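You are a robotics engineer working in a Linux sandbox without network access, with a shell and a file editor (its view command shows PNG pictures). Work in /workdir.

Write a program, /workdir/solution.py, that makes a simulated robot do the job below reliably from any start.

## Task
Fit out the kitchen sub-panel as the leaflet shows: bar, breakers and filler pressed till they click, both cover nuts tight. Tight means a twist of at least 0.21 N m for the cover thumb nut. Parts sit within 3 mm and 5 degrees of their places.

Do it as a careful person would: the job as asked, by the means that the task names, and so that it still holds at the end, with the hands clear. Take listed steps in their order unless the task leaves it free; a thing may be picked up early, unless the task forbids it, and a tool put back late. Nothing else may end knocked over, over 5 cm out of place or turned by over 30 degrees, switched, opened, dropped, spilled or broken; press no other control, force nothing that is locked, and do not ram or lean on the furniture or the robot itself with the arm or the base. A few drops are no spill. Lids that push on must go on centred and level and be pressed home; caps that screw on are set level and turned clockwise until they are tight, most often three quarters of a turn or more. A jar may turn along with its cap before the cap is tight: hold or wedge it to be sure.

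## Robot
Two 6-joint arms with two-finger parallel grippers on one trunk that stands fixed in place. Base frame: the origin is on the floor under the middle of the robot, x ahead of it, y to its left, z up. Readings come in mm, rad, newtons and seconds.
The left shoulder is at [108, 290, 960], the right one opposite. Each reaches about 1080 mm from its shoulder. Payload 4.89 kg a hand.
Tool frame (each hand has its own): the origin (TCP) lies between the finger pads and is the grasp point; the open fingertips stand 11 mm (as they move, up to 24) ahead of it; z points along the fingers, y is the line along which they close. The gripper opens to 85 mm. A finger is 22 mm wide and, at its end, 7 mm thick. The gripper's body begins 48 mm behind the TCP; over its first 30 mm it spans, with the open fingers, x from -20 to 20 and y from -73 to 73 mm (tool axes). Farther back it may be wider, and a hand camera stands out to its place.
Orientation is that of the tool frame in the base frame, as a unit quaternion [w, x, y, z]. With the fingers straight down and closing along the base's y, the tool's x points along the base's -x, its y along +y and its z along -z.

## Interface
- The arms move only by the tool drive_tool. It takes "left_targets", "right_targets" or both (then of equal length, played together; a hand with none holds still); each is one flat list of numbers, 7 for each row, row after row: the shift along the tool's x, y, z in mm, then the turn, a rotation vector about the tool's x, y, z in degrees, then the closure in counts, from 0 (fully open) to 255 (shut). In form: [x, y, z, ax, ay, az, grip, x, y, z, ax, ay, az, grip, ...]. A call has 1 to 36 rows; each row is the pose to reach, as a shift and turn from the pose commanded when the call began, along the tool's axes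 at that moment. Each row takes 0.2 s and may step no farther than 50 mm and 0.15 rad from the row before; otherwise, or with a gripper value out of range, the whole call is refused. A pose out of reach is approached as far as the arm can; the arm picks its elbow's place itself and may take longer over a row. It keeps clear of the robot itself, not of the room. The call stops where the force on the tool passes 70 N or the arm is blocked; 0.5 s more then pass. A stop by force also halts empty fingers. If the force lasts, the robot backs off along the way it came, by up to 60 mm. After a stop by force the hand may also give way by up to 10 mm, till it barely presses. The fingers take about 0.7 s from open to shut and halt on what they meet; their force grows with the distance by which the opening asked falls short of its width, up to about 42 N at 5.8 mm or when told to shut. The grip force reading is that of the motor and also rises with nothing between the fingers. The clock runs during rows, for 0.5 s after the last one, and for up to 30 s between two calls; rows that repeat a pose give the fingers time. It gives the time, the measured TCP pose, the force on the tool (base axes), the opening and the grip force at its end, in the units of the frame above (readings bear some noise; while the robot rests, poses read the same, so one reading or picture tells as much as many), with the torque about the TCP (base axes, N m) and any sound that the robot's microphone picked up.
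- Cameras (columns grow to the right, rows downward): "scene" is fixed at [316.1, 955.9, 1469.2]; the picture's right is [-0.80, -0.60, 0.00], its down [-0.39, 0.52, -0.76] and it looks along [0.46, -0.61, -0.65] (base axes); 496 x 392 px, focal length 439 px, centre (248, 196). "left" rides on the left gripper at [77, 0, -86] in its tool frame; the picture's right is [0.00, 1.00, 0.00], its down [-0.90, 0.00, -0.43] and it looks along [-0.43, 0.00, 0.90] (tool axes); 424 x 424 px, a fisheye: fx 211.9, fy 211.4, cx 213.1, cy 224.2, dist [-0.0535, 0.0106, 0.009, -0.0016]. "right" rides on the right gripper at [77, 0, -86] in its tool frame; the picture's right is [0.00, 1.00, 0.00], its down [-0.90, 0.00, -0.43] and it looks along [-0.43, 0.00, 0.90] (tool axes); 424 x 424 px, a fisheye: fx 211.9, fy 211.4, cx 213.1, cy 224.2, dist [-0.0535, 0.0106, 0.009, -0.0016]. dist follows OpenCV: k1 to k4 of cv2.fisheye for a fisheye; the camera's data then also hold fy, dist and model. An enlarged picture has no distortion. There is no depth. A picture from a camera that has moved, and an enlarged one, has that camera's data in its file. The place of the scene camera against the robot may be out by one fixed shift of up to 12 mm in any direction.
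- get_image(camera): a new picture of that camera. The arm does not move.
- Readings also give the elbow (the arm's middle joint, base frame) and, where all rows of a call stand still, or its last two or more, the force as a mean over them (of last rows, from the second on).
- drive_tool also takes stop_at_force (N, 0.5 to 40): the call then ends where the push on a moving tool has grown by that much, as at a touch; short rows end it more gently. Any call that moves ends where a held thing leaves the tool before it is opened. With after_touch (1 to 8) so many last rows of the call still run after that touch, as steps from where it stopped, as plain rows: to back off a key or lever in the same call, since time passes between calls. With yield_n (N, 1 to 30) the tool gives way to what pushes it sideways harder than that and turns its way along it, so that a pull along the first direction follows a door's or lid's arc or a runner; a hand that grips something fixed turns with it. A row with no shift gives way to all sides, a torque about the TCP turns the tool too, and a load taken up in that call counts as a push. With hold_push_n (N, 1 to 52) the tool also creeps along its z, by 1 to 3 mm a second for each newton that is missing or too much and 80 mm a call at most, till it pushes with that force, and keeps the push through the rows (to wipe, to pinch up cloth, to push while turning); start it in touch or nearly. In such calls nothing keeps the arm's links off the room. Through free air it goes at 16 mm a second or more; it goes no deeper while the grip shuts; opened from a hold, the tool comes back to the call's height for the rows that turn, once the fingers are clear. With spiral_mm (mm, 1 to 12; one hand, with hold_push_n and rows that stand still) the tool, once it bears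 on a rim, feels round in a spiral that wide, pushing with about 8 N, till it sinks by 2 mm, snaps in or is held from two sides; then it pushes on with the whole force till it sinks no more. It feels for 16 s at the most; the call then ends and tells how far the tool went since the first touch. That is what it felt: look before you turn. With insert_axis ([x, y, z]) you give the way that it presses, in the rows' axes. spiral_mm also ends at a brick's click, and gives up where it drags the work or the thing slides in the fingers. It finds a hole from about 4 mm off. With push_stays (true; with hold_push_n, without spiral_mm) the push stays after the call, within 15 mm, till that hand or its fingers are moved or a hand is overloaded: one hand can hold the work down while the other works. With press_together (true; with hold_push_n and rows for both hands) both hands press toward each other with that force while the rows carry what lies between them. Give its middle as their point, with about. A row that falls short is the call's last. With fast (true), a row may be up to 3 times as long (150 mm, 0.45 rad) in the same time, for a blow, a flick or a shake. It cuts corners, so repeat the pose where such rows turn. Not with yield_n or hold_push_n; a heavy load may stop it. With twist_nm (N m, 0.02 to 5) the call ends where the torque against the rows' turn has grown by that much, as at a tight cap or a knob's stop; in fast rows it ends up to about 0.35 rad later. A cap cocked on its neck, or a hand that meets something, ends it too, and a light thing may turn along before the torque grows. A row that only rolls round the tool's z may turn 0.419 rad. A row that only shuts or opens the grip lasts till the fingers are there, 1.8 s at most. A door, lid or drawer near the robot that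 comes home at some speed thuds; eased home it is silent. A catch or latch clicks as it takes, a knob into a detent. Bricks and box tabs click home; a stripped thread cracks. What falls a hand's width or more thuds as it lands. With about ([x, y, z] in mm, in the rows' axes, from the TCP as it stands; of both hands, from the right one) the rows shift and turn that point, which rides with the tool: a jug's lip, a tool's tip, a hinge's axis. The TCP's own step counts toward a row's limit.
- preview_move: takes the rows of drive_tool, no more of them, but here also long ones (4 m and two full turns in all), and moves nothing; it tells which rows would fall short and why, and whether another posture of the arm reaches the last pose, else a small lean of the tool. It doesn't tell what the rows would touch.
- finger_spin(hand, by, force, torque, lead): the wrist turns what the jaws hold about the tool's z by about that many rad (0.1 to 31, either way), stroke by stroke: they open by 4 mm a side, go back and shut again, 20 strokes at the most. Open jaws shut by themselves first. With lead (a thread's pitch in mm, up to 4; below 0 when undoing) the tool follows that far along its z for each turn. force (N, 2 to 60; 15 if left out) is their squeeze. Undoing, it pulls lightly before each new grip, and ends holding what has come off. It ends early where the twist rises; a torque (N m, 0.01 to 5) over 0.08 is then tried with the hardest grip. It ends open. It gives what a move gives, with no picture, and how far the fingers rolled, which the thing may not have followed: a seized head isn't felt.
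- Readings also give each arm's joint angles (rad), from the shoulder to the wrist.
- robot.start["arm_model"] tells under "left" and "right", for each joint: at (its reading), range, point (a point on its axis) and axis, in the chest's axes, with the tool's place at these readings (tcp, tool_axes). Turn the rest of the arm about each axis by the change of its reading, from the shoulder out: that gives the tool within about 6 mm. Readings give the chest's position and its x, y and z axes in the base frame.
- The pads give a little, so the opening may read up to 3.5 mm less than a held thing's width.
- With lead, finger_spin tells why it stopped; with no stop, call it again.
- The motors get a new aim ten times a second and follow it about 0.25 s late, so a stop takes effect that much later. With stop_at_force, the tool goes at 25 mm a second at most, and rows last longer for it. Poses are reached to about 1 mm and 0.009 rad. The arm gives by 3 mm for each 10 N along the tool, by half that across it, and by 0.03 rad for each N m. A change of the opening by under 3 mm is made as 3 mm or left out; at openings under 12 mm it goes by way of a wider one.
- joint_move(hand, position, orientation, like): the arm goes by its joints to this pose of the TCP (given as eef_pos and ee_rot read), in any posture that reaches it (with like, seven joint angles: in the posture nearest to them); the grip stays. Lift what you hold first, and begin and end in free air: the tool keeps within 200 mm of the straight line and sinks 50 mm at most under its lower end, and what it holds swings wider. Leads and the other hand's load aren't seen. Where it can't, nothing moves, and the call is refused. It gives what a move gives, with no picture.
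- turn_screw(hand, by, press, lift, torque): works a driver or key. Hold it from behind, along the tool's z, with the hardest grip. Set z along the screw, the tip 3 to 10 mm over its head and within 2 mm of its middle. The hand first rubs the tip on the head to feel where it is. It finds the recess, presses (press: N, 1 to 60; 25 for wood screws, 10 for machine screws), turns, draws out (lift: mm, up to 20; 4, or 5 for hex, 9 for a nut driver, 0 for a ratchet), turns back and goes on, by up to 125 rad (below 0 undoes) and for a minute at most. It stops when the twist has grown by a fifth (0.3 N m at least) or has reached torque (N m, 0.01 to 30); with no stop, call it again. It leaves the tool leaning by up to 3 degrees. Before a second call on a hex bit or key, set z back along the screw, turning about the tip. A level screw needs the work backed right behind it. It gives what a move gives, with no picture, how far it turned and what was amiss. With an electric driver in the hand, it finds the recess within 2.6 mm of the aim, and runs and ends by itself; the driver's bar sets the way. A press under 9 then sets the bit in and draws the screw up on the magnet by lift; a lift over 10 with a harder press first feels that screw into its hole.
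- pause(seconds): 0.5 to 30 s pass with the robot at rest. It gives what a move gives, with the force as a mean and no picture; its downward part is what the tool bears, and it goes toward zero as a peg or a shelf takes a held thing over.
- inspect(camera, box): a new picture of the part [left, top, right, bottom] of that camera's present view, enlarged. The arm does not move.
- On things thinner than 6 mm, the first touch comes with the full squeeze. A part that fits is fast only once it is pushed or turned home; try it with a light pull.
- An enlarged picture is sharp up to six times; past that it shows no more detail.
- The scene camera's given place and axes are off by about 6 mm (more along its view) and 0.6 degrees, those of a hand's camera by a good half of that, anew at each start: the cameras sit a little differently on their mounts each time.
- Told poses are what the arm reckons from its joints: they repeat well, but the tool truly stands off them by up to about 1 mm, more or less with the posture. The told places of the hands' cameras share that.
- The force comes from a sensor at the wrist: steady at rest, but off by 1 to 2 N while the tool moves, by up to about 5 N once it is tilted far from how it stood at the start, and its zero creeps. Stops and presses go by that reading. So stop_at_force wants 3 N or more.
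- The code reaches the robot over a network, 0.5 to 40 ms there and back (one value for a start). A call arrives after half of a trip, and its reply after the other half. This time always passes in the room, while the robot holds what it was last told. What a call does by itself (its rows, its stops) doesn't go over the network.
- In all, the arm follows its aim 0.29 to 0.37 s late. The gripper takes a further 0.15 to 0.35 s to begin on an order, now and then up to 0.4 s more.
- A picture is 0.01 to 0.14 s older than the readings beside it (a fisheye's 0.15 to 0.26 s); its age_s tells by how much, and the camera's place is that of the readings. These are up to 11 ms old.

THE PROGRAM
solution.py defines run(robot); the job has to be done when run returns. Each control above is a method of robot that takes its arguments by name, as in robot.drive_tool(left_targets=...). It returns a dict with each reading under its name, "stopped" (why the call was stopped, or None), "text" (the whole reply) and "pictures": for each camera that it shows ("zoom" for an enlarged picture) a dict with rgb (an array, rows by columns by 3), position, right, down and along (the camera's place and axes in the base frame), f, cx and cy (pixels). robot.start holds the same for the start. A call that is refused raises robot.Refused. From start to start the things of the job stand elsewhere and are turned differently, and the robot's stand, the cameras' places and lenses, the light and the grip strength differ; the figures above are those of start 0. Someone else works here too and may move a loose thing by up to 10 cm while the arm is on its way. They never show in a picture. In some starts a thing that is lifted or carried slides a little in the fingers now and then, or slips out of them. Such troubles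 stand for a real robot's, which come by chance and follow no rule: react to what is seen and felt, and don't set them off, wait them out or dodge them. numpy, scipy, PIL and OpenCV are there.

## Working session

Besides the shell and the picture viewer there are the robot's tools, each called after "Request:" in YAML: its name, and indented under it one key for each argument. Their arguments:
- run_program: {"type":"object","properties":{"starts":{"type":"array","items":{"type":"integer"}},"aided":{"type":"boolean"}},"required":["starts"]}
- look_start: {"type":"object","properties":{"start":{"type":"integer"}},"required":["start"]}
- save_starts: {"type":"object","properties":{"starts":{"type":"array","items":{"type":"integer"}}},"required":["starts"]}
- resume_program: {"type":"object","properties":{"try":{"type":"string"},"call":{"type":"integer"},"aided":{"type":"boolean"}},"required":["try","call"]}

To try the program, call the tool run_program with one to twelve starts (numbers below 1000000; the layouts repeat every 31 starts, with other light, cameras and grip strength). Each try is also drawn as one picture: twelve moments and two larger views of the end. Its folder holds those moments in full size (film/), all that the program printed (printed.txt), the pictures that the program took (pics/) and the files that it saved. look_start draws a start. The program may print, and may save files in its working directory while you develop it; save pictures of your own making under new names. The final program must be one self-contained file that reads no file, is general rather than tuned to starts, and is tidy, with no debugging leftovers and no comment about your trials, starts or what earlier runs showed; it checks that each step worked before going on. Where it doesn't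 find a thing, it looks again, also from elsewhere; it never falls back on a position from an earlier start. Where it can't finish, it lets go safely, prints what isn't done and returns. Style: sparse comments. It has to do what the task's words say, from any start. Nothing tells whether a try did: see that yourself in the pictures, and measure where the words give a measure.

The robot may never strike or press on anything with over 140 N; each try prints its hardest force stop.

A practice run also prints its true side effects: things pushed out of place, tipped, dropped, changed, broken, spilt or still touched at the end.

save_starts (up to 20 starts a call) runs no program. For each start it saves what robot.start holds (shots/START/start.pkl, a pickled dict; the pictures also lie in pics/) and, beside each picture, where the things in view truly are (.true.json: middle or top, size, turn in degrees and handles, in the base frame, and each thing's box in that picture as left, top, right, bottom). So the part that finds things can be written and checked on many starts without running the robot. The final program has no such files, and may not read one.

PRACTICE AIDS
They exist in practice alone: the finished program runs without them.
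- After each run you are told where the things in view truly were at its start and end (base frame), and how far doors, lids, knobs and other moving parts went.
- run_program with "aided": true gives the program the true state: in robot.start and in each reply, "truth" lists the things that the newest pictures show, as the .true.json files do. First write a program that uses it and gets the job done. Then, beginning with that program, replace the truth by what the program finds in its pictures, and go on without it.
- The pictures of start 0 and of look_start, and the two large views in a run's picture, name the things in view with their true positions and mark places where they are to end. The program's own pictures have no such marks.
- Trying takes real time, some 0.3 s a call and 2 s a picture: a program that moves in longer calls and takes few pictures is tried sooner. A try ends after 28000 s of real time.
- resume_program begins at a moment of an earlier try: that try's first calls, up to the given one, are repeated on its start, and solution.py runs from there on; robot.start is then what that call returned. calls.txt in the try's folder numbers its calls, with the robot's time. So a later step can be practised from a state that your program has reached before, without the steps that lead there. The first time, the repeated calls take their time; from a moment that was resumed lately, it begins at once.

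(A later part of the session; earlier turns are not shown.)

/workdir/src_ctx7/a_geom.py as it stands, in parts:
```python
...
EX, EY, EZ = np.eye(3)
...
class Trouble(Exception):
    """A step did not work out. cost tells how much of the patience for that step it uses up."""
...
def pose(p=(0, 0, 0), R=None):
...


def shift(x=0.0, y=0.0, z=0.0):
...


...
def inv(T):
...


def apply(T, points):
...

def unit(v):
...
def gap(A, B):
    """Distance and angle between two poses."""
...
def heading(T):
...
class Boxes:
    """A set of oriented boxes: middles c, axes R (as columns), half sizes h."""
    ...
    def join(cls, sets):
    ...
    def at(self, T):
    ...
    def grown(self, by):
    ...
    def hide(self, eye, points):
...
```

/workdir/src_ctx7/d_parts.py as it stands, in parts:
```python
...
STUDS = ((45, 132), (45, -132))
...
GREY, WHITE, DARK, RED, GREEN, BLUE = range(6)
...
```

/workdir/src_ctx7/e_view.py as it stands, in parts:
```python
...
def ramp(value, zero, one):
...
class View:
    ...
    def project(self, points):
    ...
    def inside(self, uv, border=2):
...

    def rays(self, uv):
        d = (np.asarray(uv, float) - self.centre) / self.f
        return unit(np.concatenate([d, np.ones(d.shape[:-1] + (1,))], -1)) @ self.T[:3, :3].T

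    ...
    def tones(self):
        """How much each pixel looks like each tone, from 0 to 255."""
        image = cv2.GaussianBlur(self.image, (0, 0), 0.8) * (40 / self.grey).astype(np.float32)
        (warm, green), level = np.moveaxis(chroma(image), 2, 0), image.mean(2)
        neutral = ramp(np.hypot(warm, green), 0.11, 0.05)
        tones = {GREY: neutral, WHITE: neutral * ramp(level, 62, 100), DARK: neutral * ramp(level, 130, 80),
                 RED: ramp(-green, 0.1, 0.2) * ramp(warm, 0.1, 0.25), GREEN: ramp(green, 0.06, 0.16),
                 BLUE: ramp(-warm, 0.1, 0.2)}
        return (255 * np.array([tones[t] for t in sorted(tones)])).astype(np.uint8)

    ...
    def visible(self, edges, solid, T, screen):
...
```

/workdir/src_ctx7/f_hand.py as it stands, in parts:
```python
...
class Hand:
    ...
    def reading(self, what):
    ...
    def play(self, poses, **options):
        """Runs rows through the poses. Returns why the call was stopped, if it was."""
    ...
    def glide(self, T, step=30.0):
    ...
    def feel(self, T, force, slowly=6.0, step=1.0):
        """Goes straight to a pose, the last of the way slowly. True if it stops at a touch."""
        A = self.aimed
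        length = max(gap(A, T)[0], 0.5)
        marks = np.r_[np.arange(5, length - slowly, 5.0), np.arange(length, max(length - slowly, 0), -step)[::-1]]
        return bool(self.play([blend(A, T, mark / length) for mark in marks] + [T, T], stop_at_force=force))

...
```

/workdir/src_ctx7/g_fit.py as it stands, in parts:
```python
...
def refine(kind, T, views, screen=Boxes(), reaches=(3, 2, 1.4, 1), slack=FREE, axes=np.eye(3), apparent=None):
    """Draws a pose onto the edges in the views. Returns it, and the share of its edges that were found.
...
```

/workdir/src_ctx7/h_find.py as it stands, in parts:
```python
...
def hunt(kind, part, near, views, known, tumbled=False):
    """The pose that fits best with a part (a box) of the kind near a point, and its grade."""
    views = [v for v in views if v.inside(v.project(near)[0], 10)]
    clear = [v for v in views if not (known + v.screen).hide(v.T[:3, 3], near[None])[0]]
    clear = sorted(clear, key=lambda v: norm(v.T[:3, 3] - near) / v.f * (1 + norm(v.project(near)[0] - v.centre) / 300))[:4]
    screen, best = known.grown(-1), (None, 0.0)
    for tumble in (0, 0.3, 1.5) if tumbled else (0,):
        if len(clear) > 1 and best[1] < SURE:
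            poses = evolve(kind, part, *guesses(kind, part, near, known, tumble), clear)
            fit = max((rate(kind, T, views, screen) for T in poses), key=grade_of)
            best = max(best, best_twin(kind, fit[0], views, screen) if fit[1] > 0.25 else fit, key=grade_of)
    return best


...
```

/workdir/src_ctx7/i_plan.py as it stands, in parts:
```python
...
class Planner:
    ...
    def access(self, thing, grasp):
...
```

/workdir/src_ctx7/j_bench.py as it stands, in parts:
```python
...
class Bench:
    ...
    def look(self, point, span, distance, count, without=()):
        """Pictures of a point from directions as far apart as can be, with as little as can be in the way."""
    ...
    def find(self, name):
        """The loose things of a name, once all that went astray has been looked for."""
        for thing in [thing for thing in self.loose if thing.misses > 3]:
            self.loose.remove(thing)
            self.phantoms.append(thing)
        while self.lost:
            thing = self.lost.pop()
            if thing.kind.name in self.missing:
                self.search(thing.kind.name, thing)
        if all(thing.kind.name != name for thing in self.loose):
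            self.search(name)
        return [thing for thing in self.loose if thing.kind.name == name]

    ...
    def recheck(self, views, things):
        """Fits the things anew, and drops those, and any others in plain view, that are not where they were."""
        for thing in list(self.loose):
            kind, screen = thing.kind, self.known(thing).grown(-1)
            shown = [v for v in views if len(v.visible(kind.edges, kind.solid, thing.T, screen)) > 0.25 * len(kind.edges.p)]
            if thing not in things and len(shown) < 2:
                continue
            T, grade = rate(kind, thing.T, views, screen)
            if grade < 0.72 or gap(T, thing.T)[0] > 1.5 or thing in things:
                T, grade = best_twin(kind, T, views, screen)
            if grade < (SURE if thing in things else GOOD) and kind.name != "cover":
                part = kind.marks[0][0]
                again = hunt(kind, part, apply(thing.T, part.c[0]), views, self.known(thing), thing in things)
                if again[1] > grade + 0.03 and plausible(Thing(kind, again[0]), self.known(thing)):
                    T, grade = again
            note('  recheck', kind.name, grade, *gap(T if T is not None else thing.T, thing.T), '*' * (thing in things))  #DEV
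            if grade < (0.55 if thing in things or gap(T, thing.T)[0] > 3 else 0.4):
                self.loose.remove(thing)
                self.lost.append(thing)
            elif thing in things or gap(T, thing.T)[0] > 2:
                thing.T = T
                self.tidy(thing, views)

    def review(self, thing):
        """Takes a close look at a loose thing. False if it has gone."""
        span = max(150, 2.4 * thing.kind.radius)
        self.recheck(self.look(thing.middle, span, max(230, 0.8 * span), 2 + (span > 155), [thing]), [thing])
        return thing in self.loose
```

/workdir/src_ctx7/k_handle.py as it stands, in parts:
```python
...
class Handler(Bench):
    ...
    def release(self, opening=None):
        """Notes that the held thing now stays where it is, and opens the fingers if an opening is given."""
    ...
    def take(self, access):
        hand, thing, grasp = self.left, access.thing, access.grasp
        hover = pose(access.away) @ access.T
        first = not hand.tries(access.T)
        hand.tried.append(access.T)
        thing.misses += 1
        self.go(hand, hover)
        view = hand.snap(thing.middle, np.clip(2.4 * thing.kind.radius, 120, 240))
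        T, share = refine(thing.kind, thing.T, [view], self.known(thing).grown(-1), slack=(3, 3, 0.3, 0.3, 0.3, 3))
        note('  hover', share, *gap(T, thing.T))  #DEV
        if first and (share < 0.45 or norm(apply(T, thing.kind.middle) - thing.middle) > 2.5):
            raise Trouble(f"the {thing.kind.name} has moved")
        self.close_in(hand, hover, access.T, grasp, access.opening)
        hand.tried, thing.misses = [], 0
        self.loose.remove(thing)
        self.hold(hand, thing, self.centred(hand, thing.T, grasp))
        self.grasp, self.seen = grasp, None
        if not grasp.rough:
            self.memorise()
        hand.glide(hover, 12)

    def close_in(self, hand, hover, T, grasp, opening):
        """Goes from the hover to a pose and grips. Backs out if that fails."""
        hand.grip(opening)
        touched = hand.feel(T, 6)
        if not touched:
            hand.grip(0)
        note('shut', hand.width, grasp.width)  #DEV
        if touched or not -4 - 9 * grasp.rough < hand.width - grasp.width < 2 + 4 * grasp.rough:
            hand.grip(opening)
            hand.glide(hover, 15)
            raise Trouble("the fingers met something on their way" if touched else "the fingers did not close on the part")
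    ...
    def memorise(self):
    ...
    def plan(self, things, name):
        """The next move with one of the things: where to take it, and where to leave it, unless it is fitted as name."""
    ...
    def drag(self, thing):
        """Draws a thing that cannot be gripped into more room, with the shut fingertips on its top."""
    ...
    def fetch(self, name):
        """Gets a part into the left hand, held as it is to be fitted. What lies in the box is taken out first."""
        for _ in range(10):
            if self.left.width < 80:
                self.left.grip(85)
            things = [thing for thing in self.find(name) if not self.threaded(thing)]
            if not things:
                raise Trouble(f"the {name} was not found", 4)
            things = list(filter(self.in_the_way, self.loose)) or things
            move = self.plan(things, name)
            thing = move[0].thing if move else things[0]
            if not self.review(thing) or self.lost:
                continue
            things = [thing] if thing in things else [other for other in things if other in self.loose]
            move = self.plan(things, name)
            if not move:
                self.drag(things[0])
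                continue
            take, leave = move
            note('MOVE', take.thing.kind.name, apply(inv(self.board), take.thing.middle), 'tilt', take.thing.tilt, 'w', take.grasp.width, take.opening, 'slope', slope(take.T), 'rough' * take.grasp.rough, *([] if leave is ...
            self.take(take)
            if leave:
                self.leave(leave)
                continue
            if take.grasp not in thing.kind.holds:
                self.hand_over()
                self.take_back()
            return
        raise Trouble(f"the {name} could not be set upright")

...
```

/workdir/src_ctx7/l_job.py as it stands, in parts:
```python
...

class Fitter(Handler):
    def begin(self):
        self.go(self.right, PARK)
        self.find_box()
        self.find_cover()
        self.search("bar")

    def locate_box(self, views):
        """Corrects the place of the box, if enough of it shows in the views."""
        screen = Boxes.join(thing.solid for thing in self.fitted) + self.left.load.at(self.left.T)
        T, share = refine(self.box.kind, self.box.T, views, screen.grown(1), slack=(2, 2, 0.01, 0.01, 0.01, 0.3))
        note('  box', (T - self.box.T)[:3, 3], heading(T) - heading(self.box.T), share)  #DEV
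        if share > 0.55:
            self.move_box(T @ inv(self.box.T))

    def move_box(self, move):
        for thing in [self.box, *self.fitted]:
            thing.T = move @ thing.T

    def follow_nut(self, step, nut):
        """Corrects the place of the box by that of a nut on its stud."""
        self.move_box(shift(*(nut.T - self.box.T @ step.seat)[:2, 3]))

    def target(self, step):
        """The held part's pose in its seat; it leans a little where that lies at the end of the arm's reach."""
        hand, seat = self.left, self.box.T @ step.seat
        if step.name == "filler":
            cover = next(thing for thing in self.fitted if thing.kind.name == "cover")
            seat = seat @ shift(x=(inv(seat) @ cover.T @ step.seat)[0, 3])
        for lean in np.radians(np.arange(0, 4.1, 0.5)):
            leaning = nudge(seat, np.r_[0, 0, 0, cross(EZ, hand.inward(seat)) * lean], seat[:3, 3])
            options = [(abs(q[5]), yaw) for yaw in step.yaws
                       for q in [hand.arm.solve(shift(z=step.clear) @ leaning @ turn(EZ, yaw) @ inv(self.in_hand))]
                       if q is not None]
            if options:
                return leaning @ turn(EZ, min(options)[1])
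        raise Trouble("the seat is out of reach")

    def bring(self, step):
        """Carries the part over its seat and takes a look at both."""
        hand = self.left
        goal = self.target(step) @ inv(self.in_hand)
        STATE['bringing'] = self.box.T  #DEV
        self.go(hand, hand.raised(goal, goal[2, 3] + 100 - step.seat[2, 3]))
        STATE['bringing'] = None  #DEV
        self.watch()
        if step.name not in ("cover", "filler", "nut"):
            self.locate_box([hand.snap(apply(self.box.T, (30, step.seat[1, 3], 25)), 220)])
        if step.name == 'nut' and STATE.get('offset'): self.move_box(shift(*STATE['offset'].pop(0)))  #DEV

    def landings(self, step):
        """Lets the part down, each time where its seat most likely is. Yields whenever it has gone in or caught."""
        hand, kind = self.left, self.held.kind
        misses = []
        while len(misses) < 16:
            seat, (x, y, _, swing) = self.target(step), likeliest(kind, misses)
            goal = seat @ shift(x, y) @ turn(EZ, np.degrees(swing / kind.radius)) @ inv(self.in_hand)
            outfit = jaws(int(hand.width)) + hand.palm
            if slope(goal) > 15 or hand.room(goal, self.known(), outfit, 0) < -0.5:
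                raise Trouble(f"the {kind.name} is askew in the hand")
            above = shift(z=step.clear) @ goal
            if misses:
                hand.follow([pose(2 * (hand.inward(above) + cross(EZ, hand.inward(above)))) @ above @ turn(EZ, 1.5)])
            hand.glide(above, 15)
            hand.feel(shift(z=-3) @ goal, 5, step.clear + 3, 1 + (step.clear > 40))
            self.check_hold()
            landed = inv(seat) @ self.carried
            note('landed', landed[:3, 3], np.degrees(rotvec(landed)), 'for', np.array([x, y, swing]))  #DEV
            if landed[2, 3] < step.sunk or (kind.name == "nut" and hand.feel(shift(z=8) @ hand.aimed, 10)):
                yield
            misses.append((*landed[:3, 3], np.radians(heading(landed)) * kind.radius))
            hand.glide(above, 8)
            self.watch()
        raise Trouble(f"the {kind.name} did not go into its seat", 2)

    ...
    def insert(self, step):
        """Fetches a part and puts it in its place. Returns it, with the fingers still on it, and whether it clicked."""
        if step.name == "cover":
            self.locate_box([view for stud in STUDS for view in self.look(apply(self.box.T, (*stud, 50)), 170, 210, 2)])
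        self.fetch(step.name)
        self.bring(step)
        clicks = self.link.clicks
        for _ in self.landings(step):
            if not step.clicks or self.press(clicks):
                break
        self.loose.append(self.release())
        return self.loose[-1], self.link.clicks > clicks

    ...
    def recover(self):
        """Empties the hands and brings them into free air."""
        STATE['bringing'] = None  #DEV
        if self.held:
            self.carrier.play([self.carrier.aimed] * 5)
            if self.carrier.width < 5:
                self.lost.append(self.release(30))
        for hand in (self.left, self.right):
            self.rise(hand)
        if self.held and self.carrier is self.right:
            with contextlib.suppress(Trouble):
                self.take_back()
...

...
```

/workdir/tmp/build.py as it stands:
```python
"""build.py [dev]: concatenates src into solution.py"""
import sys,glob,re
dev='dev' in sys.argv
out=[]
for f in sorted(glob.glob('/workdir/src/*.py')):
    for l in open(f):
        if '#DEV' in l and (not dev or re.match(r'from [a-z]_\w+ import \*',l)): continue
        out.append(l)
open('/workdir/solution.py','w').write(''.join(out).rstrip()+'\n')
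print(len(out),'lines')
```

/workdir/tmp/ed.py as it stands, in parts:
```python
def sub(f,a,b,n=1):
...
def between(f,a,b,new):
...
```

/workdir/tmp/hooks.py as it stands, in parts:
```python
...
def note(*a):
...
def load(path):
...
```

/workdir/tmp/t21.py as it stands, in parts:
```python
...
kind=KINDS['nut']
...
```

```bash
cd /workdir/tmp; cat > e1.py <<'E'
from ed import *
between('e_view.py','''        neutral = ramp(np.hypot(warm, green), 0.11, 0.05)''','''        return (255 * np.array([tones[t]''','''        neutral, board = ramp(np.hypot(warm, green), 0.11, 0.05), (warm > 0.1) & (np.abs(green) < 0.08)
        lit, share = (cv2.blur(a * board, tuple(self.size // 3)) + 0.1 for a in (level / 40, np.ones_like(level)))
        light = lit / share
        tones = {GREY: neutral, WHITE: neutral * ramp(level / np.minimum(light, 1), 62, 100),
                 DARK: neutral * ramp(level / np.maximum(light, 1), 130, 80), GREEN: ramp(green, 0.06, 0.16),
                 RED: ramp(-green, 0.1, 0.2) * ramp(warm, 0.1, 0.25), BLUE: ramp(-warm, 0.1, 0.2)}
''')
sub('e_view.py','''"""How much each pixel looks like each tone, from 0 to 255."""''','''"""How much each pixel looks like each tone, from 0 to 255. The brown board nearby tells how bright the light is."""''')
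sub('j_bench.py','''            shown = [v for v in views if len(v.visible(kind.edges, kind.solid, thing.T, screen)) > 0.25 * len(kind.edges.p)]
''','''            mark = apply(thing.T, kind.marks[0][0].c)
            shown = [v for v in views if len(v.visible(kind.edges, kind.solid, thing.T, screen)) > 0.25 * len(kind.edges.p)
                     and v.shows(mark, screen)]
''')
sub('e_view.py','''    def rays(self, uv):''','''    def shows(self, points, screen):
        return np.all(self.inside(self.project(points)[0], 10) & ~(self.screen + screen).hide(self.T[:3, 3], points))

    def rays(self, uv):''')
sub('h_find.py','''    clear = [v for v in views if not (known + v.screen).hide(v.T[:3, 3], near[None])[0]]
''','''    clear = [v for v in views if v.shows(near[None], known)]
''')
sub('j_bench.py','''            self.phantoms.append(thing)
''','''            self.phantoms.append(thing)
            self.lost.append(thing)
''')
sub('k_handle.py','''            if not self.review(thing) or self.lost:
                continue
            things = [thing] if thing in things else [other for other in things if other in self.loose]
            move = self.plan(things, name)
            if not move:
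                self.drag(things[0])
''','''            self.review(thing)
            self.find(name)
            things = [other for other in ([thing] if thing in things else things) if other in self.loose]
            if thing not in self.loose or not things:
                continue
            move = self.plan(things, name)
            if not move:
                self.drag(things[0])
''')
sub('j_bench.py','''        """Takes a close look at a loose thing. False if it has gone."""''','''        """Takes a close look at a loose thing."""''')
sub('j_bench.py','''        return thing in self.loose
''','')
sub('k_handle.py','''            self.memorise()
        hand.glide(hover, 12)
''','''            self.memorise()
        self.ease_off(unit(access.away))
        hand.glide(hover, 12)

    def ease_off(self, way):
        """Begins to lift the held thing, and lets go of it if it has caught on something."""
        hand, start = self.carrier, self.carrier.aimed
        hand.glide(pose(6 * way) @ start)
        if hand.reading("force")[2] < -12:
            hand.glide(start)
            self.loose.append(self.release(hand.width + 12))
            raise Trouble(f"the {self.loose[-1].kind.name} has caught on something")
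''')
sub('l_job.py','''            self.carrier.play([self.carrier.aimed] * 5)
            if self.carrier.width < 5:
''','''            self.ease_off(EZ)
            if self.carrier.width < 5:
''')
sub('f_hand.py','''length = max(gap(A, T)[0], 0.5)''','''length = max(*gap(A, T), 0.5)''')
between('l_job.py','    def locate_box(self, views):','    def move_box(','''    def locate_box(self, views):
        """Corrects the place of the box, if enough of it, or of its cover, shows in the views."""
        mark = self.cover or self.box
        screen = Boxes.join(thing.solid for thing in self.fitted if thing is not mark) + self.left.load.at(self.left.T)

        def fit(x, y):
            return refine(mark.kind, mark.T @ shift(x, y), views, screen.grown(1), slack=(2, 2, 0.01, 0.01, 0.01, 0.3))

        T, share = fit(0, 0)
        if share < 0.8:
            other = max(itertools.starmap(fit, itertools.product(range(-14, 15, 2), (-2, 0, 2))), key=grade_of)
            T, share = other if other[1] > share + 0.1 else (T, share)
        note('  box', (T - mark.T)[:3, 3], heading(T) - heading(mark.T), share)  #DEV
        if share > 0.55 and (mark is self.box or gap(T, mark.T)[0] > 1):
            self.move_box(T @ inv(mark.T))

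''')
sub('l_job.py','''class Fitter(Handler):
''','''class Fitter(Handler):
    step = None

    @property
    def cover(self):
        return next((thing for thing in self.fitted if thing.kind.name == "cover"), None)

''')
sub('l_job.py','''            cover = next(thing for thing in self.fitted if thing.kind.name == "cover")
            seat = seat @ shift(x=(inv(seat) @ cover.T @ step.seat)[0, 3])''','''            seat = seat @ shift(x=(inv(seat) @ self.cover.T @ step.seat)[0, 3])''')
sub('l_job.py','''        if step.name == "cover":
            self.locate_box([view for stud in STUDS for view in self.look(apply(self.box.T, (*stud, 50)), 170, 210, 2)])
''','')
sub('l_job.py','''        hand = self.left
        thing = next((thing for thing in self.find(step.name) if''','''        hand, again, self.step = self.left, step is self.step, step
        if again or step.name == "cover":
            self.locate_box([view for stud in STUDS for view in self.look(apply(self.box.T, (*stud, 50)), 170, 210, 2)])
        thing = next((thing for thing in self.find(step.name) if''')
sub('l_job.py','''            hand.glide(above, 15)
            hand.feel(shift(z=-3)''','''                hand.glide(above, 15)
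            elif hand.feel(above, 10, 0):
                raise Trouble(f"something is in the way of the {kind.name}")
            hand.feel(shift(z=-3)''')
E
python3 e1.py; cd ..; python3 tmp/build.py dev; cd tmp; python3 t21.py | grep -v "^ nut"; sed -n '/def landings/,/def press/p' ../src/l_job.py
```

```text
2158 lines
[32.0172081  30.23429871 26.41307068]
[172, 174] 0.790776048705435 0.7885763502730287
[176, 178, 180] 0.8762559124276023 0.8748143724647304
    def landings(self, step):
        """Lets the part down, each time where its seat most likely is. Yields whenever it has gone in or caught."""
        hand, kind = self.left, self.held.kind
        misses = []
        while len(misses) < 16:
            seat, (x, y, _, swing) = self.target(step), likeliest(kind, misses)
            goal = seat @ shift(x, y) @ turn(EZ, np.degrees(swing / kind.radius)) @ inv(self.in_hand)
            outfit = jaws(int(hand.width)) + hand.palm
            if slope(goal) > 15 or hand.room(goal, self.known(), outfit, 0) < -0.5:
                raise Trouble(f"the {kind.name} is askew in the hand")
            above = shift(z=step.clear) @ goal
            if misses:
                hand.follow([pose(2 * (hand.inward(above) + cross(EZ, hand.inward(above)))) @ above @ turn(EZ, 1.5)])
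                hand.glide(above, 15)
            elif hand.feel(above, 10, 0):
                raise Trouble(f"something is in the way of the {kind.name}")
            hand.feel(shift(z=-3) @ goal, 5, step.clear + 3, 1 + (step.clear > 40))
            self.check_hold()
            landed = inv(seat) @ self.carried
            note('landed', landed[:3, 3], np.degrees(rotvec(landed)), 'for', np.array([x, y, swing]))  #DEV
            if landed[2, 3] < step.sunk or (kind.name == "nut" and hand.feel(shift(z=8) @ hand.aimed, 10)):
                yield
            misses.append((*landed[:3, 3], np.radians(heading(landed)) * kind.radius))
            hand.glide(above, 8)
            self.watch()
        raise Trouble(f"the {kind.name} did not go into its seat", 2)

    def press(self, clicks):
```

```bash
cd /workdir/tmp; (python3 reg.py 025_start65 025_start70 027_start84 023_start7 023_start6 023_start23 025_start62 027_start76 > r1.txt 2>&1 &) ; python3 reg.py 023_start4 025_start63 027_start75 023_start3 023_start18 025_start71 027_start80 027_start79 > r2.txt 2>&1; sleep 20; cat r1.txt r2.txt
```

```text
025_start65 12 12 51s only old [] only new []
025_start70 12 12 68s only old [] only new []
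027_start84 12 12 60s only old [] only new []
023_start7 12 12 53s only old [] only new []
023_start6 12 12 59s only old [] only new []
023_start23 12 12 66s only old [] only new []
025_start62 12 12 59s only old [] only new []
027_start76 12 12 60s only old [] only new []
023_start4 12 12 61s only old [] only new []
025_start63 12 12 65s only old [] only new []
027_start75 12 12 61s only old [] only new []
023_start3 12 12 51s only old [] only new []
023_start18 12 12 53s only old [] only new []
025_start71 12 12 65s only old [] only new []
027_start80 12 12 57s only old [] only new []
027_start79 12 12 56s only old [] only new []
```

```bash
cd /workdir; echo '{}' > tmp/meddle.json; python3 tmp/build.py dev
```

```text
2158 lines
```

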